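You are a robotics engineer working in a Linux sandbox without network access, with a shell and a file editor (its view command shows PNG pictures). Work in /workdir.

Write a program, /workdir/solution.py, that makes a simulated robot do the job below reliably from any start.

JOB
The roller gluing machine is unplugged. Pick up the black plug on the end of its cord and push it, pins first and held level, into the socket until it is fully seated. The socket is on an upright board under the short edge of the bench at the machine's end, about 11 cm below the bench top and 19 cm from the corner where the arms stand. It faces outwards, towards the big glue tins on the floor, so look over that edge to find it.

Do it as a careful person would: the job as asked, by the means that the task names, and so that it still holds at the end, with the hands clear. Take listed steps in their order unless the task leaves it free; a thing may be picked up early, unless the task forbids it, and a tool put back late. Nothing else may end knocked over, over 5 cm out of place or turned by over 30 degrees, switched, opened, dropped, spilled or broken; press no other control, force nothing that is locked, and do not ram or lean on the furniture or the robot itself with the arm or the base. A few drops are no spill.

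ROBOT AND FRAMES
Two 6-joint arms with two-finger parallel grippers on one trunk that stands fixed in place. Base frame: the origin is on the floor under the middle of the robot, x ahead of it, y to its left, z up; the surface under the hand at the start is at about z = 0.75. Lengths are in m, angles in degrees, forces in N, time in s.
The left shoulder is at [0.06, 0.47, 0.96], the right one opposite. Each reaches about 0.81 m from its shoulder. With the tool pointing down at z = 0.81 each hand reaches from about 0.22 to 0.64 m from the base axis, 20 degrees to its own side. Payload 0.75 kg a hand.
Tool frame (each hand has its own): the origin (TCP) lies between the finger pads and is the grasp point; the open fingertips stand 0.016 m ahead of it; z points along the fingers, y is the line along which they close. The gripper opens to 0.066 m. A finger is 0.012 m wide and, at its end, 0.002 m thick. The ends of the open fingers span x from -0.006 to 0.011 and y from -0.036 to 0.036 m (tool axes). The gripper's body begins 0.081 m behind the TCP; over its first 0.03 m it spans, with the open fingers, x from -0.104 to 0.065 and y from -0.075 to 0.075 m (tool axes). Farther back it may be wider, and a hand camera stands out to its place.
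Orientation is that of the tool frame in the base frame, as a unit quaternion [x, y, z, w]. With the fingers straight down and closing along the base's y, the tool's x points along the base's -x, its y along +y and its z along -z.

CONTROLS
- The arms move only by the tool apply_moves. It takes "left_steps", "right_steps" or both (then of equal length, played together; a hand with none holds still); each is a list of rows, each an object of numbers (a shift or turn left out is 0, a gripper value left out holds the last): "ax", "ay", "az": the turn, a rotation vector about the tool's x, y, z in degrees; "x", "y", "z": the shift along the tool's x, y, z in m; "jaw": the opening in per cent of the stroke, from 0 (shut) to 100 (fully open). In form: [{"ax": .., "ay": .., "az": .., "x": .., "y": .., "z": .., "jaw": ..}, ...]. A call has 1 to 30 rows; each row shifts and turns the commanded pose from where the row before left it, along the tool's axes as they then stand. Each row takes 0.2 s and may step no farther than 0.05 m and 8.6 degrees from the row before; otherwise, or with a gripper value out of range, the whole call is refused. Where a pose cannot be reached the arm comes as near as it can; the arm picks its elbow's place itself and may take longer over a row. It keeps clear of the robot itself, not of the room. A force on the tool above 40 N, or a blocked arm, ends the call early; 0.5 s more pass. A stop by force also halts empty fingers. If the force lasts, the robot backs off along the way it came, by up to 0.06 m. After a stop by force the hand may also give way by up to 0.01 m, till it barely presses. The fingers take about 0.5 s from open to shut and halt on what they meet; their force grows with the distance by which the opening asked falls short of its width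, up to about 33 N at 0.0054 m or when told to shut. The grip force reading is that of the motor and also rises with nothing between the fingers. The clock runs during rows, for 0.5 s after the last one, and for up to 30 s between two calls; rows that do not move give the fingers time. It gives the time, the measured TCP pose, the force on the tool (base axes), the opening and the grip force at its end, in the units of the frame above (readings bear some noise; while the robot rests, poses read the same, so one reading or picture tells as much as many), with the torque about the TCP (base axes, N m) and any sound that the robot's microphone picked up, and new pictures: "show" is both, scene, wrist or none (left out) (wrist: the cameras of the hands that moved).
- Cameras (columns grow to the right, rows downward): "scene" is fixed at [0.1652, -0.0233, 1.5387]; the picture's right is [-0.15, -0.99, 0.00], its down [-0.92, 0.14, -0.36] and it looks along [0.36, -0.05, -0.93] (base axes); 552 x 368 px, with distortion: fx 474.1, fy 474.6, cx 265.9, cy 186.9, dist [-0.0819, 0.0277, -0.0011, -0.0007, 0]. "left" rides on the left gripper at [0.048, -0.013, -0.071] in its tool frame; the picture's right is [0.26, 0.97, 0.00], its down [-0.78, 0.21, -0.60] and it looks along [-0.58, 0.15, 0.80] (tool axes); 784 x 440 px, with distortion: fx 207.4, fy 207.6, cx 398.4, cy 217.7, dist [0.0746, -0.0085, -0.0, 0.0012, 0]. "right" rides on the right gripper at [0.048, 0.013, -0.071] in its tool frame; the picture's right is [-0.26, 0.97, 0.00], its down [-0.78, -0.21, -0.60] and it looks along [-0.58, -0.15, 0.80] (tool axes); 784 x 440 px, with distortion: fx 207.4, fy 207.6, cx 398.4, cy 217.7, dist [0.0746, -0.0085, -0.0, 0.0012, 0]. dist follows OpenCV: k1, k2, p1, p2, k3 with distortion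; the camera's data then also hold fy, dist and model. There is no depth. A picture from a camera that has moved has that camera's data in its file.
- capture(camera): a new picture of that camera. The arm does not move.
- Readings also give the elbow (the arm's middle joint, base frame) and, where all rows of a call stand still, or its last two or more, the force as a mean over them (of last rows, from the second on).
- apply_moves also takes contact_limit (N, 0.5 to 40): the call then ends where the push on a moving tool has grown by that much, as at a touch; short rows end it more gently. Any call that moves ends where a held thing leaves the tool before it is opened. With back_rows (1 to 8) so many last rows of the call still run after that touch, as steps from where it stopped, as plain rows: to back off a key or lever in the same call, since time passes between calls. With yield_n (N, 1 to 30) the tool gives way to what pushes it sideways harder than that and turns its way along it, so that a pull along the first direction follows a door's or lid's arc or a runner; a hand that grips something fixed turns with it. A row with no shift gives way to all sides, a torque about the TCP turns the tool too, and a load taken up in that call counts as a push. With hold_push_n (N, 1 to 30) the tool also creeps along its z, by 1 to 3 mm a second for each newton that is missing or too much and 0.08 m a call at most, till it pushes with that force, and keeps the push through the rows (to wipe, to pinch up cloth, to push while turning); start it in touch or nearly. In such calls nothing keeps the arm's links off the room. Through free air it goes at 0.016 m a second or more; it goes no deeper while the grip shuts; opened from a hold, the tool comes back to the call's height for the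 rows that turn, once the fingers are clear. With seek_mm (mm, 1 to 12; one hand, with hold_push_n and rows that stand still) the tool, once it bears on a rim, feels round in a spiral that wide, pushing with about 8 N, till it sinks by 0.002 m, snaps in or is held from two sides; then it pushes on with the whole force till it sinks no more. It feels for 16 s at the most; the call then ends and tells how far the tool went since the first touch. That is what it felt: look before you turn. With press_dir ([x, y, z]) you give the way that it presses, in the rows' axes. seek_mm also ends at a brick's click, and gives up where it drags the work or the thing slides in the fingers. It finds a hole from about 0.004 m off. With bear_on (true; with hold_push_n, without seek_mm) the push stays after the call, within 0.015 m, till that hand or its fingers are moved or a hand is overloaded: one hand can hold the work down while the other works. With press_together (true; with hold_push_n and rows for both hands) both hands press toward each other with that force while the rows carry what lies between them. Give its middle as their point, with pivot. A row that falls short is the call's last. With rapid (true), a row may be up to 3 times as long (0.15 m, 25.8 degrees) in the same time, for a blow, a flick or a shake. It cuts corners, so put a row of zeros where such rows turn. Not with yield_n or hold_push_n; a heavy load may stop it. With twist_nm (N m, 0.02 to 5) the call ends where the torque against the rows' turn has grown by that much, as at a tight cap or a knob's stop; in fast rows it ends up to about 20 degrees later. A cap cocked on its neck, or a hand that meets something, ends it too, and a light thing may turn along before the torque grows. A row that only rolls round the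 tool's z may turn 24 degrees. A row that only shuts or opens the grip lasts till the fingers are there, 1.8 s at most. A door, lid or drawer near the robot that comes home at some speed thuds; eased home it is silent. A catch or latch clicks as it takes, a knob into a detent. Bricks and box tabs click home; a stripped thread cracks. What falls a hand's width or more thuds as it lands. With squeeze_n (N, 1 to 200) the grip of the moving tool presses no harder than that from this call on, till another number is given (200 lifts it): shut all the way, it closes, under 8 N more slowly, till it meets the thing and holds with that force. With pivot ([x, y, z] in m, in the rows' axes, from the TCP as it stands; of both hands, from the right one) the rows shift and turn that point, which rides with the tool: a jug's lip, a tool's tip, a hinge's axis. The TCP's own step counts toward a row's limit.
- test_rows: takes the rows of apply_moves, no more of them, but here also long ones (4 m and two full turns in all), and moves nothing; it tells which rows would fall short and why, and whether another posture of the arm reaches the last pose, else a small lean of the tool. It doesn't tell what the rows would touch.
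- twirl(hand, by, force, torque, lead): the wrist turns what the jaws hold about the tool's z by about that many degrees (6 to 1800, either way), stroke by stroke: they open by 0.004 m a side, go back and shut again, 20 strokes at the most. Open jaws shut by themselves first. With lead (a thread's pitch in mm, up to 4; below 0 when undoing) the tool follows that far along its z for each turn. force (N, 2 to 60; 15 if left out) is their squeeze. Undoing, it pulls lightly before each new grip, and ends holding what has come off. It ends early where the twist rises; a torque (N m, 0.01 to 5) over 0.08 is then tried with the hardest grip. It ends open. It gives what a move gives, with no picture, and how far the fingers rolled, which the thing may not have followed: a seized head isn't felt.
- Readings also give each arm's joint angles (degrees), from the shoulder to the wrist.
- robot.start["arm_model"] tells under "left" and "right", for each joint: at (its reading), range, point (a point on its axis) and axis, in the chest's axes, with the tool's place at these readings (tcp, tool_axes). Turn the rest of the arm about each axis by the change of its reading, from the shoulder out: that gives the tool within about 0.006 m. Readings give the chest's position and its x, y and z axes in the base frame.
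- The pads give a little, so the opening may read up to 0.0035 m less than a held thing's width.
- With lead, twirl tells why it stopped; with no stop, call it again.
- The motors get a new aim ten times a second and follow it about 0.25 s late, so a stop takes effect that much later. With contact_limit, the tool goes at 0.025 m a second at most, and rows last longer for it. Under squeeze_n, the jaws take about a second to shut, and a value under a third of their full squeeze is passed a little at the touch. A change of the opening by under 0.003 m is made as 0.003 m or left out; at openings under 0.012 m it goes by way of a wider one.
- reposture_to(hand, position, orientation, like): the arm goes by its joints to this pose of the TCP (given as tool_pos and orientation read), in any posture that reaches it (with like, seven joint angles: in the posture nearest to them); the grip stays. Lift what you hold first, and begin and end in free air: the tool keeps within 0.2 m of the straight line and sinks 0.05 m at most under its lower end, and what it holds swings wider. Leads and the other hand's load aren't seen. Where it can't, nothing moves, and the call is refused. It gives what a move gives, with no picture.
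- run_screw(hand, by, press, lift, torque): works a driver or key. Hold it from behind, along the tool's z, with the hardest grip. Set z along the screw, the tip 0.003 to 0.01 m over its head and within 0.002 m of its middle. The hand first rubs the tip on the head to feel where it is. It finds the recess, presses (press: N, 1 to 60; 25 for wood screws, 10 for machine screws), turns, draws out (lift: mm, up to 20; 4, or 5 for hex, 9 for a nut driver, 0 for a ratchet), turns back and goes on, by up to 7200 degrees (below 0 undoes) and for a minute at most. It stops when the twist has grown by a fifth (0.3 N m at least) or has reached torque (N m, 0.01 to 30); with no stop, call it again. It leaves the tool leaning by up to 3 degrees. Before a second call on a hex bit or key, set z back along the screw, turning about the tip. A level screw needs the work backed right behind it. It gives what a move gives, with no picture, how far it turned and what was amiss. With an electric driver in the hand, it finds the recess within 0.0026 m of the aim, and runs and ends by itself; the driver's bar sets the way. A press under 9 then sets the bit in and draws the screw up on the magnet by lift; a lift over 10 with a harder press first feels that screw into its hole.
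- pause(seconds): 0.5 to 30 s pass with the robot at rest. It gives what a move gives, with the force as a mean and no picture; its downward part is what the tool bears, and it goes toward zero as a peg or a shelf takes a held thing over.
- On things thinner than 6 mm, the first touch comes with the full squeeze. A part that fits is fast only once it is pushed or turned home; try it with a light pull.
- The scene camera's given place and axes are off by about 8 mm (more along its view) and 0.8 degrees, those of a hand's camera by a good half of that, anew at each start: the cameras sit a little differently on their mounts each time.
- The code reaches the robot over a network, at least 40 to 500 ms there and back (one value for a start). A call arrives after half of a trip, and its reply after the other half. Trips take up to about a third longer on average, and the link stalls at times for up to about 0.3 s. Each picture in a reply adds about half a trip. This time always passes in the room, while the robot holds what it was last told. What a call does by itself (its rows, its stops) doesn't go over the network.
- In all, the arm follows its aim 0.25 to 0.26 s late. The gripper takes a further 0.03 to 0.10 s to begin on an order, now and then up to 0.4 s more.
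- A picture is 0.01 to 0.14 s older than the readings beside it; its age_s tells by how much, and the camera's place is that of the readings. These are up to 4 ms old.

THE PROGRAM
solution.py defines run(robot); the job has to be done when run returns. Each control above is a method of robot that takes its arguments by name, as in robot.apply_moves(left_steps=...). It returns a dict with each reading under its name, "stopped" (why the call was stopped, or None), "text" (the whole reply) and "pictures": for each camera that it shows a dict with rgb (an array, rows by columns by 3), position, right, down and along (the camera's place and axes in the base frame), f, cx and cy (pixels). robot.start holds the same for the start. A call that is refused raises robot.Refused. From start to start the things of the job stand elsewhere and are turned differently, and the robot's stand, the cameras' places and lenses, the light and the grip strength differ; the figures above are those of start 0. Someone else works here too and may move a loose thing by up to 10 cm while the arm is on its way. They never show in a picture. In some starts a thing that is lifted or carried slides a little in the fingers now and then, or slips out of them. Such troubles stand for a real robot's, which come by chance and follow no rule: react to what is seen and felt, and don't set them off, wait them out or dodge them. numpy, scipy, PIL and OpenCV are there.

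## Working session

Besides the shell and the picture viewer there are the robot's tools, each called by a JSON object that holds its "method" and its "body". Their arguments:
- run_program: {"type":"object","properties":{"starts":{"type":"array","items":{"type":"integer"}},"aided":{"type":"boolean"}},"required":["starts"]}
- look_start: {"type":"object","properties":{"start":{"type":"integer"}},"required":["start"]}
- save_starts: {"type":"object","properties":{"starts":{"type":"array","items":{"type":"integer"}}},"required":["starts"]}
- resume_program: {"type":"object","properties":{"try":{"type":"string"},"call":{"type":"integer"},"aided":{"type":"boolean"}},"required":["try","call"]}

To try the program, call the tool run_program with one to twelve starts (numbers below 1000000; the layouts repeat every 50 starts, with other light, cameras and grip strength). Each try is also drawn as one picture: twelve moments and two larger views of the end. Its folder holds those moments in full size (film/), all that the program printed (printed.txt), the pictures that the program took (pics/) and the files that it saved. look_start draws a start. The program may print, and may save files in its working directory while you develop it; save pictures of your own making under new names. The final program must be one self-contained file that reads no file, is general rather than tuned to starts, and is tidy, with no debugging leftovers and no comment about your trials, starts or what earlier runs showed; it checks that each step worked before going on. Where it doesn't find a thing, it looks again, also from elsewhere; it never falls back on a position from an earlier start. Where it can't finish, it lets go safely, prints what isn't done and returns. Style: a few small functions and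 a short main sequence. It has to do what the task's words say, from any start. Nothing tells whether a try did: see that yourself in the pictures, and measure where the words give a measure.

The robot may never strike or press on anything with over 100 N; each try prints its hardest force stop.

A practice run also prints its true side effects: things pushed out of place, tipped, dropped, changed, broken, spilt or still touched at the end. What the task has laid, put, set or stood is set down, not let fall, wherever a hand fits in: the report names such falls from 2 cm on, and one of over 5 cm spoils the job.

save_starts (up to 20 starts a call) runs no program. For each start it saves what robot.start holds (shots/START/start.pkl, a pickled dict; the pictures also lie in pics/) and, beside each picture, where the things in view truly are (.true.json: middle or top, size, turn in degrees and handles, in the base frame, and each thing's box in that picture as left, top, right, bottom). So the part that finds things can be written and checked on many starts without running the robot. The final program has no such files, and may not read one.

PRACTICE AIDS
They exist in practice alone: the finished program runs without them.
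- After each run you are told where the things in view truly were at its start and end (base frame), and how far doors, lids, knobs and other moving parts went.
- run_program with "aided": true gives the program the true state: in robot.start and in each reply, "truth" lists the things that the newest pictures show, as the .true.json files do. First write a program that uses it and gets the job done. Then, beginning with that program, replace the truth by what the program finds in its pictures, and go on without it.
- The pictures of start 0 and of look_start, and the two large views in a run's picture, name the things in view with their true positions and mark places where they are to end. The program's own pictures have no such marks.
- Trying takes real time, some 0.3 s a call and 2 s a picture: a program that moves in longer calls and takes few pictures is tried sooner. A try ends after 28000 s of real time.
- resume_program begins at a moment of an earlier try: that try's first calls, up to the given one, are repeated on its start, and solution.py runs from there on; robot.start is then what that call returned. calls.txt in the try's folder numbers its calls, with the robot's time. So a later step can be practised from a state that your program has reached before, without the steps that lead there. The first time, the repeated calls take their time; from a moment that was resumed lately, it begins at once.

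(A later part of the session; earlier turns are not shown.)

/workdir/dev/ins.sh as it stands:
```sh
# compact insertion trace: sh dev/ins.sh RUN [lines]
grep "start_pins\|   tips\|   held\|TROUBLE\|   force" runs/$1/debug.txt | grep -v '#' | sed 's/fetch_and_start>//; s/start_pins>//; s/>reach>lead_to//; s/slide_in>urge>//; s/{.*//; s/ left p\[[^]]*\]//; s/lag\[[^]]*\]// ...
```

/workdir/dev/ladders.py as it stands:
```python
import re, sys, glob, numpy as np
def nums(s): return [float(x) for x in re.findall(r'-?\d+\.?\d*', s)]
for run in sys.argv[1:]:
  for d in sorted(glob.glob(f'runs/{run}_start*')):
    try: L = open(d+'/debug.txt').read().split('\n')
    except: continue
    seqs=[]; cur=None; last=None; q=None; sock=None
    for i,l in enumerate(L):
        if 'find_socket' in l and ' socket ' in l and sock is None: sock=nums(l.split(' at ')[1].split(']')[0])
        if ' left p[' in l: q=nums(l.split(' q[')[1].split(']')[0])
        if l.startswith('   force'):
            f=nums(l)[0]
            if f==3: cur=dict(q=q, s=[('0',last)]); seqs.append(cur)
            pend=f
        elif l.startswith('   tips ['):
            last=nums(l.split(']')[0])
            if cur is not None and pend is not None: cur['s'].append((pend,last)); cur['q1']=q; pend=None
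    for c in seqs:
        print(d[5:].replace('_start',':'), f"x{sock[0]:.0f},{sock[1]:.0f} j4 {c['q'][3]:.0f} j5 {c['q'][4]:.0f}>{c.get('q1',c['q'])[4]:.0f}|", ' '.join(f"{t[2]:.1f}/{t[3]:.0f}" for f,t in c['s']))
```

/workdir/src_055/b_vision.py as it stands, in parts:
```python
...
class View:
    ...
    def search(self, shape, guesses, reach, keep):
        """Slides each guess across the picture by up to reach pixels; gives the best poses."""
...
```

{"method": "run_program", "body": {"starts": [315,316,317,318,319,321,322,323,324,325,326,327]}}

```text
start 315: the program ran to its end; ended at 161 s after 76 calls; force stops 0; side effects: none; picture: runs/057_start315/film.png
truly, at the start (base frame, m): roller gluing machine plug middle [0.377, -0.032, 0.769], turned 8.0 degrees; socket middle [0.48, -0.002, 0.64], turned -180.0 degrees; roller gluing machine cord middle [0.615, 0.003, 0.647]; wooden mallet middle [0.745, -0.316, 0.804], turned 151.0 degrees; tangle of rubber bands middle [0.665, -0.12, 0.769], turned 105.0 degrees
truly, at the end (base frame, m): roller gluing machine plug middle [0.48, 0.012, 0.64], turned 1.0 degrees; socket middle [0.48, -0.002, 0.64], turned -180.0 degrees; tangle of rubber bands middle [0.665, -0.12, 0.769], turned 105.0 degrees; roller gluing machine cord middle [0.693, -0.022, 0.568]; tangle of rubber bands middle [0.723, -0.105, 0.769], turned 105.0 degrees; white work tray middle [0.615, -0.385, 0.765], turned 90.0 degrees; batch card middle [0.602, -0.57, 0.759], turned 99.0 degrees; glued block of batch cards middle [0.598, -0.575, 0.755], turned 92.0 degrees; wooden mallet middle [0.745, -0.316, 0.804], turned 151.0 degrees; tangle of rubber bands middle [0.687, -0.203, 0.769], turned 105.0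 degrees; rubber band tin middle [0.716, -0.194, 0.769], turned 105.0 degrees; rubber stamp middle [0.595, -0.7, 0.79], turned 90.0 degrees; tangle of rubber bands middle [0.745, -0.187, 0.769], turned 105.0 degrees
The plug is seated in the socket.

start 316: the program ran to its end; ended at 166 s after 87 calls; force stops 0; side effects: none; picture: runs/057_start316/film.png
truly, at the start (base frame, m): roller gluing machine plug middle [0.519, -0.174, 0.771], turned 170.0 degrees; socket middle [0.53, -0.002, 0.64], turned -180.0 degrees; wooden mallet middle [0.795, -0.316, 0.804], turned 151.0 degrees
truly, at the end (base frame, m): roller gluing machine plug middle [0.53, 0.012, 0.64], turned 1.0 degrees; socket middle [0.53, -0.002, 0.64], turned -180.0 degrees; tangle of rubber bands middle [0.715, -0.12, 0.769], turned 105.0 degrees; roller gluing machine cord middle [0.749, 0.003, 0.573]; tangle of rubber bands middle [0.773, -0.105, 0.769], turned 105.0 degrees; tangle of rubber bands middle [0.737, -0.203, 0.769], turned 105.0 degrees; rubber band tin middle [0.766, -0.194, 0.769], turned 105.0 degrees; white work tray middle [0.665, -0.385, 0.765], turned 90.0 degrees; batch card middle [0.652, -0.57, 0.759], turned 99.0 degrees; glued block of batch cards middle [0.648, -0.575, 0.755], turned 92.0 degrees; tangle of rubber bands middle [0.795, -0.187, 0.769], turned 105.0 degrees; wooden mallet middle [0.795, -0.316, 0.804], turned 151.0 degrees
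The plug is seated in the socket.

start 317: the program ran to its end; ended at 230 s after 108 calls; force stops 0; side effects: none; picture: runs/057_start317/film.png
truly, at the start (base frame, m): roller gluing machine plug middle [0.393, -0.076, 0.771], turned -167.0 degrees; socket middle [0.43, -0.002, 0.64], turned -180.0 degrees; wooden mallet middle [0.694, -0.316, 0.804], turned 151.0 degrees; white work tray middle [0.565, -0.385, 0.765], turned 90.0 degrees; tangle of rubber bands middle [0.637, -0.204, 0.769], turned 105.0 degrees; tangle of rubber bands middle [0.615, -0.12, 0.769], turned 105.0 degrees; tangle of rubber bands middle [0.659, -0.285, 0.769], turned 105.0 degrees; rubber band tin middle [0.666, -0.195, 0.769], turned 105.0 degrees; tangle of rubber bands middle [0.695, -0.187, 0.769], turned 105.0 degrees; tangle of rubber bands middle [0.673, -0.105, 0.769], turned 105.0 degrees; tangle of rubber bands middle [0.717, -0.269, 0.769], turned 105.0 degrees; glue pot lid middle [0.72, -0.409, 0.834], turned 90.0 degrees; yellow glue pot middle [0.72, -0.409, 0.793], turned 90.0 degrees; yellow pull ring middle [0.671, -0.459, 0.752], turned 98.0 degrees; batch card middle [0.552, -0.57, 0.759], turned 99.0 degrees; glued block of batch cards middle [0.548, -0.575, 0.755], turned 92.0 degrees
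truly, at the end (base frame, m): roller gluing machine plug middle [0.43, 0.013, 0.64], turned -1.0 degrees; socket middle [0.43, -0.002, 0.64], turned -180.0 degrees; roller gluing machine cord middle [0.634, -0.012, 0.569]; tangle of rubber bands middle [0.615, -0.12, 0.769], turned 105.0 degrees; white work tray middle [0.565, -0.385, 0.765], turned 90.0 degrees; batch card middle [0.552, -0.57, 0.759], turned 99.0 degrees; tangle of rubber bands middle [0.673, -0.105, 0.769], turned 105.0 degrees; glued block of batch cards middle [0.548, -0.575, 0.755], turned 92.0 degrees; wooden mallet middle [0.694, -0.316, 0.804], turned 151.0 degrees; tangle of rubber bands middle [0.637, -0.204, 0.769], turned 105.0 degrees; rubber band tin middle [0.666, -0.195, 0.769], turned 105.0 degrees; yellow pull ring middle [0.671, -0.459, 0.752], turned 98.0 degrees; tangle of rubber bands middle [0.695, -0.187, 0.769], turned 105.0 degrees; glue pot lid middle [0.72, -0.409, 0.834], turned 90.0 degrees; tangle of rubber bands middle [0.659, -0.285, 0.769], turned 105.0 degrees; tally sheet middle [0.687, -0.557, 0.764], its own corners [[0.772, -0.627, 0.763], [0.781, -0.5, 0.764], [0.602, -0.487, 0.764], [0.593, -0.615, 0.763]], 100% lying open
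Once more: the plug left the right hand.
The plug is seated in the socket.

start 318: the program ran to its end; ended at 174 s after 105 calls; force stops 2, the hardest at 40 N; side effects: none; picture: runs/057_start318/film.png
truly, at the start (base frame, m): roller gluing machine plug middle [0.445, 0.02, 0.771], turned 49.0 degrees; socket middle [0.48, 0.048, 0.64], turned -180.0 degrees
truly, at the end (base frame, m): roller gluing machine plug middle [0.48, 0.062, 0.64], turned -1.0 degrees; socket middle [0.48, 0.048, 0.64], turned -180.0 degrees; roller gluing machine cord middle [0.705, 0.029, 0.573]; batch card middle [0.602, -0.52, 0.759], turned 99.0 degrees; glued block of batch cards middle [0.598, -0.525, 0.755], turned 92.0 degrees; white work tray middle [0.615, -0.335, 0.765], turned 90.0 degrees; rubber stamp middle [0.595, -0.65, 0.79], turned 90.0 degrees; rubber band tin middle [0.716, -0.145, 0.769], turned 105.0 degrees; wooden mallet middle [0.744, -0.266, 0.804], turned 151.0 degrees
The plug is seated in the socket.

start 319: the program ran to its end; ended at 155 s after 81 calls; force stops 0; side effects: none; picture: runs/057_start319/film.png
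truly, at the start (base frame, m): roller gluing machine plug middle [0.42, -0.109, 0.771], turned -99.0 degrees; socket middle [0.48, -0.002, 0.64], turned -180.0 degrees; wooden mallet middle [0.744, -0.316, 0.804], turned 151.0 degrees; roller gluing machine cord middle [0.569, -0.004, 0.665]; white work tray middle [0.615, -0.385, 0.765], turned 90.0 degrees; tangle of rubber bands middle [0.687, -0.204, 0.769], turned 105.0 degrees; tangle of rubber bands middle [0.665, -0.12, 0.769], turned 105.0 degrees; tangle of rubber bands middle [0.709, -0.285, 0.769], turned 105.0 degrees; rubber band tin middle [0.716, -0.195, 0.769], turned 105.0 degrees; tangle of rubber bands middle [0.745, -0.187, 0.769], turned 105.0 degrees; tangle of rubber bands middle [0.723, -0.105, 0.769], turned 105.0 degrees
truly, at the end (base frame, m): roller gluing machine plug middle [0.48, 0.012, 0.64], turned -1.0 degrees; socket middle [0.48, -0.002, 0.64], turned -180.0 degrees; roller gluing machine cord middle [0.608, 0.023, 0.687]; tangle of rubber bands middle [0.665, -0.12, 0.769], turned 105.0 degrees; tangle of rubber bands middle [0.723, -0.105, 0.769], turned 105.0 degrees; white work tray middle [0.615, -0.385, 0.765], turned 90.0 degrees; batch card middle [0.602, -0.57, 0.759], turned 99.0 degrees; glued block of batch cards middle [0.598, -0.575, 0.755], turned 92.0 degrees; tangle of rubber bands middle [0.687, -0.204, 0.769], turned 105.0 degrees; wooden mallet middle [0.744, -0.316, 0.804], turned 151.0 degrees; rubber band tin middle [0.716, -0.195, 0.769], turned 105.0 degrees; rubber stamp middle [0.595, -0.7, 0.79], turned 90.0 degrees; tangle of rubber bands middle [0.745, -0.187, 0.769], turned 105.0 degrees
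The plug is seated in the socket.

start 321: the program ran to its end; ended at 191 s after 123 calls; force stops 0; side effects: none; picture: runs/057_start321/film.png
truly, at the start (base frame, m): roller gluing machine plug middle [0.469, -0.149, 0.771], turned 87.0 degrees; socket middle [0.48, -0.052, 0.64], turned -180.0 degrees; wooden mallet middle [0.744, -0.366, 0.804], turned 151.0 degrees; white work tray middle [0.615, -0.435, 0.765], turned 90.0 degrees; tangle of rubber bands middle [0.665, -0.17, 0.769], turned 105.0 degrees; tangle of rubber bands middle [0.687, -0.254, 0.769], turned 105.0 degrees; tangle of rubber bands middle [0.709, -0.335, 0.769], turned 105.0 degrees; rubber band tin middle [0.716, -0.245, 0.769], turned 105.0 degrees; tangle of rubber bands middle [0.723, -0.155, 0.769], turned 105.0 degrees; tangle of rubber bands middle [0.745, -0.237, 0.769], turned 105.0 degrees; tangle of rubber bands middle [0.767, -0.319, 0.769], turned 105.0 degrees
truly, at the end (base frame, m): roller gluing machine plug middle [0.48, -0.038, 0.64], turned -1.0 degrees; socket middle [0.48, -0.052, 0.64], turned -180.0 degrees; tangle of rubber bands middle [0.665, -0.17, 0.769], turned 105.0 degrees; roller gluing machine cord middle [0.705, -0.062, 0.574]; tangle of rubber bands middle [0.723, -0.155, 0.769], turned 105.0 degrees; white work tray middle [0.615, -0.435, 0.765], turned 90.0 degrees; wooden mallet middle [0.744, -0.366, 0.804], turned 151.0 degrees; batch card middle [0.602, -0.62, 0.759], turned 99.0 degrees; glued block of batch cards middle [0.598, -0.625, 0.755], turned 92.0 degrees; tangle of rubber bands middle [0.687, -0.254, 0.769], turned 105.0 degrees; rubber band tin middle [0.716, -0.245, 0.769], turned 105.0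 degrees; tangle of rubber bands middle [0.745, -0.237, 0.769], turned 105.0 degrees
The plug is seated in the socket.

start 322: the program ran to its end; ended at 156 s after 73 calls; force stops 0; side effects: none; picture: runs/057_start322/film.png
truly, at the start (base frame, m): roller gluing machine plug middle [0.427, -0.121, 0.769], turned 57.0 degrees; socket middle [0.48, -0.002, 0.64], turned -180.0 degrees; wooden mallet middle [0.744, -0.316, 0.804], turned 151.0 degrees; tangle of rubber bands middle [0.665, -0.12, 0.769], turned 105.0 degrees
truly, at the end (base frame, m): roller gluing machine plug middle [0.48, 0.012, 0.64], turned 0.0 degrees; socket middle [0.48, -0.002, 0.64], turned -180.0 degrees; roller gluing machine cord middle [0.702, -0.005, 0.569]; white work tray middle [0.615, -0.385, 0.765], turned 90.0 degrees; batch card middle [0.602, -0.57, 0.759], turned 99.0 degrees; glued block of batch cards middle [0.598, -0.575, 0.755], turned 92.0 degrees; wooden mallet middle [0.744, -0.316, 0.804], turned 151.0 degrees; rubber band tin middle [0.716, -0.195, 0.769], turned 105.0 degrees; rubber stamp middle [0.595, -0.7, 0.79], turned 90.0 degrees
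The plug is seated in the socket.

start 323: the program ran to its end; ended at 192 s after 81 calls; force stops 0; side effects: none; picture: runs/057_start323/film.png
truly, at the start (base frame, m): roller gluing machine plug middle [0.505, -0.136, 0.769], turned 46.0 degrees; socket middle [0.48, -0.002, 0.64], turned -180.0 degrees; wooden mallet middle [0.744, -0.316, 0.804], turned 151.0 degrees; white work tray middle [0.615, -0.385, 0.765], turned 90.0 degrees; tangle of rubber bands middle [0.665, -0.12, 0.769], turned 105.0 degrees; tangle of rubber bands middle [0.687, -0.204, 0.769], turned 105.0 degrees; tangle of rubber bands middle [0.709, -0.285, 0.769], turned 105.0 degrees; rubber band tin middle [0.716, -0.195, 0.769], turned 105.0 degrees
truly, at the end (base frame, m): roller gluing machine plug middle [0.48, 0.012, 0.64], turned 1.0 degrees; socket middle [0.48, -0.002, 0.64], turned -180.0 degrees; roller gluing machine cord middle [0.712, 0.016, 0.585]; tangle of rubber bands middle [0.665, -0.12, 0.769], turned 105.0 degrees; tangle of rubber bands middle [0.723, -0.105, 0.769], turned 105.0 degrees; white work tray middle [0.615, -0.385, 0.765], turned 90.0 degrees; batch card middle [0.602, -0.57, 0.759], turned 99.0 degrees; glued block of batch cards middle [0.598, -0.575, 0.755], turned 92.0 degrees; wooden mallet middle [0.744, -0.316, 0.804], turned 151.0 degrees; tangle of rubber bands middle [0.687, -0.204, 0.769], turned 105.0 degrees; rubber band tin middle [0.716, -0.195, 0.769], turned 105.0 degrees; rubber stamp middle [0.595, -0.7, 0.79], turned 90.0 degrees; tangle of rubber bands middle [0.745, -0.187, 0.769], turned 105.0 degrees
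The plug is seated in the socket.

start 324: the program ran to its end; ended at 147 s after 93 calls; force stops 0; side effects: none; picture: runs/057_start324/film.png
truly, at the start (base frame, m): roller gluing machine plug middle [0.39, -0.097, 0.771], turned 95.0 degrees; socket middle [0.48, -0.002, 0.64], turned -180.0 degrees; wooden mallet middle [0.744, -0.316, 0.804], turned 151.0 degrees; white work tray middle [0.615, -0.385, 0.765], turned 90.0 degrees; tangle of rubber bands middle [0.709, -0.285, 0.769], turned 105.0 degrees; tangle of rubber bands middle [0.687, -0.204, 0.769], turned 105.0 degrees; glue pot lid middle [0.77, -0.409, 0.834], turned 90.0 degrees; tangle of rubber bands middle [0.665, -0.12, 0.769], turned 105.0 degrees; rubber band tin middle [0.716, -0.195, 0.769], turned 105.0 degrees; batch card middle [0.602, -0.57, 0.759], turned 99.0 degrees; tangle of rubber bands middle [0.767, -0.269, 0.769], turned 105.0 degrees; tangle of rubber bands middle [0.745, -0.187, 0.769], turned 105.0 degrees; yellow pull ring middle [0.721, -0.459, 0.752], turned 98.0 degrees; yellow glue pot middle [0.77, -0.409, 0.793], turned 90.0 degrees; glued block of batch cards middle [0.598, -0.575, 0.755], turned 92.0 degrees; tangle of rubber bands middle [0.723, -0.105, 0.769], turned 105.0 degrees
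truly, at the end (base frame, m): roller gluing machine plug middle [0.48, 0.012, 0.64], turned 0.0 degrees; socket middle [0.48, -0.002, 0.64], turned -180.0 degrees; tangle of rubber bands middle [0.665, -0.12, 0.769], turned 105.0 degrees; roller gluing machine cord middle [0.701, -0.018, 0.573]; tangle of rubber bands middle [0.723, -0.105, 0.769], turned 105.0 degrees; white work tray middle [0.615, -0.385, 0.765], turned 90.0 degrees; batch card middle [0.602, -0.57, 0.759], turned 99.0 degrees; glued block of batch cards middle [0.598, -0.575, 0.755], turned 92.0 degrees; tangle of rubber bands middle [0.687, -0.204, 0.769], turned 105.0 degrees; wooden mallet middle [0.744, -0.316, 0.804], turned 151.0 degrees; rubber band tin middle [0.716, -0.195, 0.769], turned 105.0 degrees; rubber stamp middle [0.595, -0.7, 0.79], turned 90.0 degrees; tangle of rubber bands middle [0.745, -0.187, 0.769], turned 105.0 degrees
The plug is seated in the socket.

start 325: the program ran to its end; ended at 213 s after 107 calls; force stops 1, the hardest at 40 N; side effects: none; picture: runs/057_start325/film.png
truly, at the start (base frame, m): roller gluing machine plug middle [0.415, -0.074, 0.771], turned 102.0 degrees; socket middle [0.43, -0.002, 0.64], turned -180.0 degrees; wooden mallet middle [0.694, -0.316, 0.804], turned 151.0 degrees; white work tray middle [0.565, -0.385, 0.765], turned 90.0 degrees; tangle of rubber bands middle [0.615, -0.12, 0.769], turned 105.0 degrees; tangle of rubber bands middle [0.637, -0.204, 0.769], turned 105.0 degrees; tangle of rubber bands middle [0.659, -0.285, 0.769], turned 105.0 degrees; rubber band tin middle [0.666, -0.195, 0.769], turned 105.0 degrees; tangle of rubber bands middle [0.673, -0.105, 0.769], turned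 105.0 degrees; tangle of rubber bands middle [0.695, -0.187, 0.769], turned 105.0 degrees; tangle of rubber bands middle [0.717, -0.269, 0.769], turned 105.0 degrees; glue pot lid middle [0.72, -0.409, 0.834], turned 90.0 degrees
truly, at the end (base frame, m): roller gluing machine plug middle [0.43, 0.012, 0.64], turned 0.0 degrees; socket middle [0.43, -0.002, 0.64], turned -180.0 degrees; tangle of rubber bands middle [0.615, -0.12, 0.769], turned 105.0 degrees; white work tray middle [0.565, -0.385, 0.765], turned 90.0 degrees; roller gluing machine cord middle [0.655, -0.015, 0.574]; batch card middle [0.552, -0.57, 0.759], turned 99.0 degrees; glued block of batch cards middle [0.548, -0.575, 0.755], turned 92.0 degrees; tangle of rubber bands middle [0.673, -0.105, 0.769], turned 105.0 degrees; wooden mallet middle [0.694, -0.316, 0.804], turned 151.0 degrees; rubber stamp middle [0.545, -0.7, 0.79], turned 90.0 degrees; tangle of rubber bands middle [0.637, -0.204, 0.769], turned 105.0 degrees; rubber band tin middle [0.666, -0.195, 0.769], turned 105.0 degrees; yellow pull ring middle [0.671, -0.459, 0.752], turned 98.0 degrees; glue pot lid middle [0.72, -0.409, 0.834], turned 90.0 degrees; tangle of rubber bands middle [0.695, -0.187, 0.769], turned 105.0 degrees; tangle of rubber bands middle [0.659, -0.285, 0.769], turned 105.0 degrees
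Once more: the plug left the right hand.
The plug is seated in the socket.

start 326: the program ran to its end; ended at 252 s after 126 calls; force stops 0; side effects: none; picture: runs/057_start326/film.png
truly, at the start (base frame, m): roller gluing machine plug middle [0.494, -0.135, 0.771], turned -157.0 degrees; socket middle [0.48, 0.048, 0.64], turned -180.0 degrees; wooden mallet middle [0.745, -0.266, 0.804], turned 151.0 degrees; white work tray middle [0.615, -0.335, 0.765], turned 90.0 degrees; tangle of rubber bands middle [0.687, -0.153, 0.769], turned 105.0 degrees; tangle of rubber bands middle [0.665, -0.07, 0.769], turned 105.0 degrees; tangle of rubber bands middle [0.709, -0.234, 0.769], turned 105.0 degrees; roller gluing machine cord middle [0.632, 0.049, 0.656]; rubber band tin middle [0.716, -0.144, 0.769], turned 105.0 degrees
truly, at the end (base frame, m): roller gluing machine plug middle [0.48, 0.062, 0.64], turned -1.0 degrees; socket middle [0.48, 0.048, 0.64], turned -180.0 degrees; roller gluing machine cord middle [0.698, 0.057, 0.593]; tangle of rubber bands middle [0.665, -0.07, 0.769], turned 105.0 degrees; tangle of rubber bands middle [0.723, -0.055, 0.769], turned 105.0 degrees; batch card middle [0.602, -0.52, 0.759], turned 99.0 degrees; glued block of batch cards middle [0.598, -0.525, 0.755], turned 92.0 degrees; white work tray middle [0.615, -0.335, 0.765], turned 90.0 degrees; rubber stamp middle [0.595, -0.65, 0.79], turned 90.0 degrees; tangle of rubber bands middle [0.687, -0.153, 0.769], turned 105.0 degrees; rubber band tin middle [0.716, -0.144, 0.769], turned 105.0 degrees; tangle of rubber bands middle [0.745, -0.137, 0.769], turned 105.0 degrees; wooden mallet middle [0.745, -0.266, 0.804], turned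 151.0 degrees
Once more: the plug left the right hand.
Once more: the plug left the right hand.
The plug is seated in the socket.

start 327: the program ran to its end; ended at 175 s after 108 calls; force stops 0; side effects: none; picture: runs/057_start327/film.png
truly, at the start (base frame, m): roller gluing machine plug middle [0.378, -0.165, 0.77], turned 64.0 degrees; socket middle [0.48, -0.052, 0.64], turned -180.0 degrees; wooden mallet middle [0.744, -0.366, 0.804], turned 151.0 degrees; white work tray middle [0.615, -0.435, 0.765], turned 90.0 degrees; tangle of rubber bands middle [0.687, -0.254, 0.769], turned 105.0 degrees; tangle of rubber bands middle [0.709, -0.335, 0.769], turned 105.0 degrees; tangle of rubber bands middle [0.665, -0.17, 0.769], turned 105.0 degrees; rubber band tin middle [0.716, -0.245, 0.769], turned 105.0 degrees; batch card middle [0.602, -0.62, 0.759], turned 99.0 degrees; glue pot lid middle [0.77, -0.459, 0.834], turned 90.0 degrees
truly, at the end (base frame, m): roller gluing machine plug middle [0.48, -0.038, 0.64], turned -1.0 degrees; socket middle [0.48, -0.052, 0.64], turned -180.0 degrees; tangle of rubber bands middle [0.665, -0.17, 0.769], turned 105.0 degrees; roller gluing machine cord middle [0.695, -0.052, 0.563]; tangle of rubber bands middle [0.723, -0.155, 0.769], turned 105.0 degrees; white work tray middle [0.615, -0.435, 0.765], turned 90.0 degrees; wooden mallet middle [0.744, -0.366, 0.804], turned 151.0 degrees; batch card middle [0.602, -0.62, 0.759], turned 99.0 degrees; glued block of batch cards middle [0.598, -0.625, 0.755], turned 92.0 degrees; tangle of rubber bands middle [0.687, -0.254, 0.769], turned 105.0 degrees; rubber band tin middle [0.716, -0.245, 0.769], turned 105.0 degrees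; tangle of rubber bands middle [0.745, -0.237, 0.769], turned 105.0 degrees
The plug is seated in the socket.
```

```bash
cd /workdir; python dev/ladders.py 057; grep '!!' runs/057_*/debug.txt | sed 's/runs.057_start//; s/debug.txt//; s/fetch_and_start>//; s/(the readings.*measured one//; s/the commanded pose is now the measured one//' | cut -c1-170; cat dev/push.sh
```

```text
057:315 x458,2 j4 104 j5 16>17| -1.4/-0 -2.1/0 -4.1/2 -6.3/1 -9.3/-0
057:316 x498,-10 j4 64 j5 20>19| -1.5/-1 -4.3/1 -5.8/1 -7.0/1 -8.8/0 -9.7/0
057:317 x450,12 j4 125 j5 17>20| -1.5/-0 -3.9/1 -5.1/1 -6.4/1 -8.0/1 -9.5/1
057:318 x508,68 j4 -70 j5 -25>-27| -2.0/0 -2.1/-0 -2.8/1 -3.3/2 -6.3/0 -7.8/0 -9.4/0
057:319 x477,1 j4 82 j5 20>22| -1.2/-0 -1.0/1 -3.2/2 -5.8/2 -7.3/2 -8.5/1 -10.7/1
057:321 x492,-37 j4 69 j5 13>13| -0.1/-0 -0.7/0 -0.6/1 -2.2/2
057:321 x492,-37 j4 78 j5 15>15| -1.4/0 -1.7/0 -1.8/1 -2.1/2
057:321 x492,-37 j4 84 j5 17>17| -0.8/0 -2.0/0 -2.4/1 -3.7/2 -6.5/0 -7.9/0 -9.3/0
057:322 x462,2 j4 90 j5 20>19| -1.5/-0 -3.3/-0 -5.1/-0 -6.4/-0 -8.0/-0 -9.2/0
057:323 x485,7 j4 -80 j5 -14>-14| -1.7/-1 -4.0/1 -5.8/0 -7.1/0 -9.1/0
057:324 x482,12 j4 83 j5 14>14| -1.0/1 -3.1/3 -4.4/2 -6.5/1 -7.4/1 -8.9/1 -9.7/1
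057:325 x425,4 j4 109 j5 19>22| -0.6/-0 -2.6/-0 -3.3/2 -6.5/1 -8.9/1 -12.5/0
057:326 x465,58 j4 104 j5 24>25| -1.2/1 -2.6/1 -4.8/2 -7.2/1 -10.0/0
057:327 x498,-41 j4 67 j5 16>16| -0.9/-1 -3.5/0 -5.9/0 -7.6/0 -9.4/1
315/:  !! 71 press_home>push>press>drive None snap []
316/:  !! 82 press_home>push>press>drive None snap []
317/:  !! 14 fetch>pick_up>go>reach>lead_to>drive stopped in row 5 (right hand): the held thing left the tool;  None []
317/:  !! 103 press_home>push>press>drive None snap []
318/:  !! 15 fetch>pick_up>carry_low>reach>lead_to>drive stopped in row 5 (right hand): the force on the tool passed its limit at 40 N  None []
318/:  !! 16 fetch>pick_up>carry_low>reach>lead_to>drive stopped in row 4 (right hand): the force on the tool passed its limit at 40 N  None []
318/:  !! 100 press_home>push>press>drive None snap []
319/:  !! 76 press_home>push>press>drive None snap []
321/:  !! 118 press_home>push>press>drive None snap []
322/:  !! 68 press_home>push>press>drive None snap []
323/:  !! 76 press_home>push>press>drive None snap []
324/:  !! 88 press_home>push>press>drive None snap []
325/:  !! 14 fetch>pick_up>go>reach>lead_to>drive stopped in row 4 (right hand): the held thing left the tool;  None []
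325/:  !! 102 press_home>push>press>drive stopped in row 3 (left hand): the force on the tool passed its limit at 40 N  snap []
326/:  !! 16 fetch>pick_up>carry_low>reach>lead_to>drive stopped in row 1 (right hand): the held thing left the tool;  None []
326/:  !! 40 fetch>pick_up>carry_low>reach>lead_to>drive stopped in row 1 (right hand): the held thing left the tool;  None []
326/:  !! 121 press_home>push>press>drive None snap []
327/:  !! 103 press_home>push>press>drive None snap []
for d in runs/$1_start*; do echo == $d; grep -E "^   (finger|spot|tips 0)|TROUBLE|!!|push>press" $d/debug.txt | sed 's/press_home>push>//; s/{.rest.: 2}//; s/lag.*F\[/F[/' | awk '/finger/{f=$0; next} /press left/{print substr(f,4,42), $0; next} {print}' | cut -c1-150; done
```

```bash
cd /workdir && cat > dev/widths.py <<'E'
import re, sys, glob
for run in sys.argv[1:]:
  for d in sorted(glob.glob(f'runs/{run}_start*')):
    L = open(d+'/debug.txt').read().split('\n')
    for i,l in enumerate(L):
        if l.startswith('grip lean'): g=l.split('[')[0][5:]
        if 'pick_up>follow' in l: f=l.split(' plug ')[1].split(' d ')[0]
        if 'pick_up>take>grip right' in l:
            ws=[]; lost=''
            for m in L[i:i+9]:
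                if 'take_boot' in m or 'TROUBLE' in m: break
                if 'left the tool' in m: lost='LOST'
                k=re.search(r' w([\d.]+) F',m)
                if k: ws.append(k.group(1))
            print(d[5:].replace('_start',':'), g, re.sub(' +',' ',f), ' '.join(ws), lost)
E
python dev/widths.py 053 054 055 056 057
```

```text
053:129 lean 20 side -0 flip 1  0.85 at [ 558.4 -242. 781.2] [115.5 8.2 0.2] 35.2 35.2 35.2 35.0 35.0 
053:134 lean -0 side -0 flip 1  0.81 at [435.9 -40.8 782.4] [-10. -2.5 -2.5] 35.3 35.3 35.3 35.3 34.9 
053:134 lean 20 side -0 flip 1  0.84 at [371.6 -57.3 779.2] [ 1.9 19.7 -2.6] 34.9 34.9 35.3 35.3 35.3 
053:59 lean -0 side -0 flip -1  0.74 at [ 522.8 -137.1 781.7] [-84.4 4.9 -0.7] 35.0 35.0 35.0 35.0 35.0 
053:70 lean 10 side -0 flip 1  0.69 at [318.9 -91.8 780.3] [ 90.7 -29.5 0.4] 35.0 35.0 35.0 35.0 35.0 
053:70 lean 20 side -0 flip 1  0.85 at [313.7 -81.4 778.9] [-88. 25.1 -0.1] 35.0 35.0 35.0 35.0 35.0 
053:70 lean 45 side -25 flip 1  0.82 at [373.2 -81.7 783.7] [-110.1 24.7 35.9] 41.3 41.3 41.3 41.3 41.0 
053:80 lean 45 side -0 flip 1  0.80 at [391.6 -8. 772.6] [-151.6 43.7 -1.2] 35.1 35.1 35.1 35.1 35.1 
053:81 lean 20 side -0 flip 1  0.84 at [ 422.7 -184.6 786.2] [157.5 -3.5 0.7] 35.0 35.0 35.0 35.0 35.0 
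053:82 lean 20 side -0 flip 1  0.84 at [ 498.8 -166.3 778. ] [170.6 2.7 -1.9] 35.0 35.0 35.0 35.0 35.0 
053:83 lean -0 side -0 flip -1  0.79 at [407.3 -76.9 781.2] [172.4 2.7 -0.4] 35.0 35.0 35.0 35.0 35.0 
053:84 lean 10 side 25 flip 1  0.51 at [437.7 -33.9 789.8] [-13.2 -9.3 -31.2] 41.2 41.0 41.0 41.0 41.0 
053:84 lean 30 side -0 flip 1  0.84 at [433.1 -48.2 783.4] [ 53.4 19.3 -17.9] 35.0 35.0 35.0 35.0 35.1 
053:87 lean 30 side -0 flip 1  0.82 at [582.2 -12.8 779.6] [114.3 1.7 -6.5] 35.3 35.3 35.3 35.3 35.3 
054:120 lean 20 side -0 flip 1  0.86 at [308.4 -87.3 779.7] [-87.6 25.6 -0.4] 35.0 35.0 35.0 35.0 35.0 
054:170 lean 20 side -0 flip 1  0.86 at [308.2 -87.1 778.9] [-87.5 25.1 -0.6] 35.0 35.0 35.0 35.0 35.0 
054:184 lean -0 side -0 flip 1  0.77 at [435.3 -40.5 781.3] [-9.7 -2.1 -2.6] 35.0 35.0 35.0 35.0 35.0 
054:184 lean 20 side -0 flip 1  0.83 at [370.4 -63.2 778.4] [10.1 20.8 -2.1] 35.0 35.0 35.0 35.0 35.3 
054:70 lean 20 side -0 flip 1  0.85 at [308.1 -87. 778.9] [-87.8 25.2 -0.5] 35.0 35.0 35.0 35.0 35.0 
054:87 lean 30 side -0 flip 1  0.82 at [582.6 -12.8 780.8] [114.1 2.1 -6.4] 34.9 34.9 34.9 34.9 34.9 
055:300 lean 20 side -0 flip 1  0.85 at [465.6 -98.4 781.9] [-10.4 19.5 6. ] 35.0 35.0 35.0 35.0 35.0 
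055:301 lean 20 side 12 flip 1  0.79 at [493.8 -86.6 782. ] [-124.1 0.9 0.2] 37.8 28.9 0.0 LOST
055:301 lean 20 side -0 flip 1  0.87 at [484.3 -84.5 781.3] [-138. 6.8 -0.6] 35.2 35.2 35.2 35.0 0.0 LOST
055:301 lean 20 side -0 flip 1  0.86 at [399.2 -82.5 779.6] [-166.7 13. -1.4] 35.0 36.5 0.0 LOST
055:301 lean 20 side -0 flip 1  0.87 at [390.5 -75. 778.4] [-168.3 15.3 -1.2] 35.0 35.0 35.0 35.0 35.0 
055:302 lean 20 side -0 flip 1  0.84 at [470.1 -25.8 783.7] [88.5 -3.6 -2.5] 35.0 35.0 35.0 35.1 35.1 
055:304 lean -0 side 12 flip -1  0.81 at [513.2 -60.2 784.1] [-130.4 -6.6 0.8] 37.8 37.8 37.8 37.8 37.8 
055:305 lean 30 side -0 flip -1  0.86 at [ 497.2 -136.9 788.4] [160.9 -1.3 -5.4] 35.0 35.0 35.0 35.0 35.0 
055:306 lean 20 side -0 flip 1  0.86 at [485.3 -92. 780.6] [103.8 -0.7 3.1] 35.2 35.2 35.2 35.2 35.2 
055:307 lean 20 side -0 flip -1  0.83 at [ 445. -171.6 777.2] [158.4 10.1 -0.4] 35.1 35.1 35.1 35.1 35.1 
055:307 lean 20 side -0 flip 1  0.81 at [406.3 -42.2 777.6] [162.4 27.3 1.8] 35.4 35.4 35.4 35.4 35.4 
055:307 lean 15 side -70 flip 1  0.82 at [332.3 -42.7 772.4] [132.7 24.1 46. ] 24.1 24.1 24.1 23.5 23.5 
055:310 lean 20 side -0 flip 1  0.85 at [ 326.3 -183.5 780.4] [ 9.7 27.8 0.9] 35.2 35.2 35.2 35.2 35.2 
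055:311 lean 45 side -0 flip 1  0.84 at [ 461.1 -192.5 779.4] [68.2 23.9 -1.1] 35.2 35.2 35.2 35.2 35.2 
055:312 lean 45 side -0 flip 1  0.73 at [ 461.6 -182.5 778.8] [113.2 15.9 -0.9] 35.1 35.1 35.1 35.1 35.1 
055:312 lean 20 side 12 flip 1  0.77 at [331. -76.3 783. ] [-167.1 22.2 -23. ] 37.2 37.2 37.2 37.2 37.2 
055:312 lean 15 side 70 flip 1  0.78 at [394.2 -70.5 777.8] [-117.3 15.4 -51.7] 24.3 24.0 24.0 24.0 23.1 
055:312 lean 15 side 70 flip 1  0.76 at [400.2 -65.2 779.5] [-109.2 3.4 -62. ] 24.3 24.3 24.0 24.0 23.1 
055:313 lean 20 side -0 flip 1  0.85 at [397.7 -81.6 785.6] [-165.2 -1.9 0.1] 35.0 35.0 35.0 35.0 35.0 
055:314 lean 20 side -0 flip 1  0.83 at [481.3 -40.5 782.5] [94.9 -2.7 0.5] 35.0 35.0 35.0 35.0 35.0 
056:120 lean 20 side -0 flip 1  0.87 at [308.4 -87.5 779.7] [-87.5 25.5 -0.7] 35.0 35.0 35.0 35.0 35.0 
056:306 lean 20 side -0 flip 1  0.86 at [485.7 -92.2 780.7] [103.6 -1.2 3.4] 35.0 35.0 35.0 37.0 36.8 
056:307 lean 20 side -0 flip -1  0.83 at [ 445. -171.5 777.2] [158.6 10.5 -0.2] 35.1 35.1 35.1 35.1 35.1 
056:311 lean 45 side -0 flip 1  0.83 at [ 461.1 -192.8 779.4] [68.1 23.8 -1.3] 35.2 35.2 35.2 35.2 35.2 
056:312 lean 45 side -0 flip 1  0.72 at [ 461.1 -182.3 778.9] [113.5 16. -0.9] 35.1 35.1 35.1 35.1 35.1 
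056:70 lean 20 side -0 flip 1  0.85 at [308.6 -87.4 778.8] [-87.8 25.1 0. ] 35.0 35.0 35.0 35.0 35.0 
057:315 lean 20 side -0 flip 1  0.86 at [379.3 -40.4 778.8] [ 8. 26. 1.4] 35.0 35.0 35.0 35.0 35.0 
057:316 lean 20 side -0 flip -1  0.84 at [ 517.1 -174. 779.4] [171.4 7.2 -2.9] 35.2 35.2 35.7 35.7 35.2 
057:317 lean 45 side -0 flip 1  0.82 at [396.5 -75.8 784.9] [-170. 3.7 -0.9] 35.0 0.0 LOST
057:317 lean 45 side -0 flip 1  0.74 at [395. -68.3 786.2] [-174.5 -0.3 -1.3] 35.3 35.3 35.3 35.3 35.3 
057:318 lean 30 side -12 flip 1  0.77 at [442.9 23.4 782.2] [50.7 1.2 -0.1] 38.2 38.2 38.2 38.2 37.8 37.1 37.4 
057:319 lean 20 side -0 flip 1  0.85 at [ 419.1 -106.8 779.8] [-97.7 3.9 1.5] 35.0 35.0 35.0 35.0 35.0 
057:321 lean 20 side -0 flip 1  0.86 at [ 472.3 -158.2 780.9] [83.5 5.1 1.1] 35.0 35.0 35.0 35.2 35.2 
057:322 lean 20 side -0 flip 1  0.86 at [ 432.3 -129.5 779. ] [54.8 28.1 2.1] 35.0 35.0 35.0 35.0 35.0 
057:323 lean 60 side -0 flip 1  0.82 at [ 513.4 -130.7 783.8] [49.5 23.7 -1.4] 35.1 35.1 35.1 35.1 35.1 
057:324 lean 20 side -0 flip 1  0.84 at [388.2 -94.6 780.3] [96.4 1. -0.2] 35.0 35.0 35.0 35.0 35.0 
057:325 lean 30 side -0 flip 1  0.84 at [422.6 -95.6 777.1] [100.5 1.9 1.6] 34.9 0.0 LOST
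057:325 lean 30 side -0 flip 1  0.83 at [427.5 -90.7 776.9] [104.9 4.6 1.1] 34.9 34.9 34.9 34.9 34.9 
057:326 lean 10 side -0 flip -1  0.83 at [ 492.9 -132.1 782.3] [-153.2 5. -0.5] 35.3 35.3 25.5 0.0 LOST
057:326 lean 20 side -0 flip 1  0.85 at [451.6 -97.5 782.2] [-165.5 7.2 2.2] 35.0 36.1 0.0 LOST
057:326 lean 20 side -0 flip 1  0.86 at [438.4 -96.9 782.4] [-169.9 7. 2. ] 35.0 35.0 35.0 35.0 35.0 
057:327 lean 20 side -0 flip 1  0.87 at [ 381.3 -166.4 780.6] [65.8 27.1 -1.6] 35.0 35.0 35.0 35.0 37.2 
```

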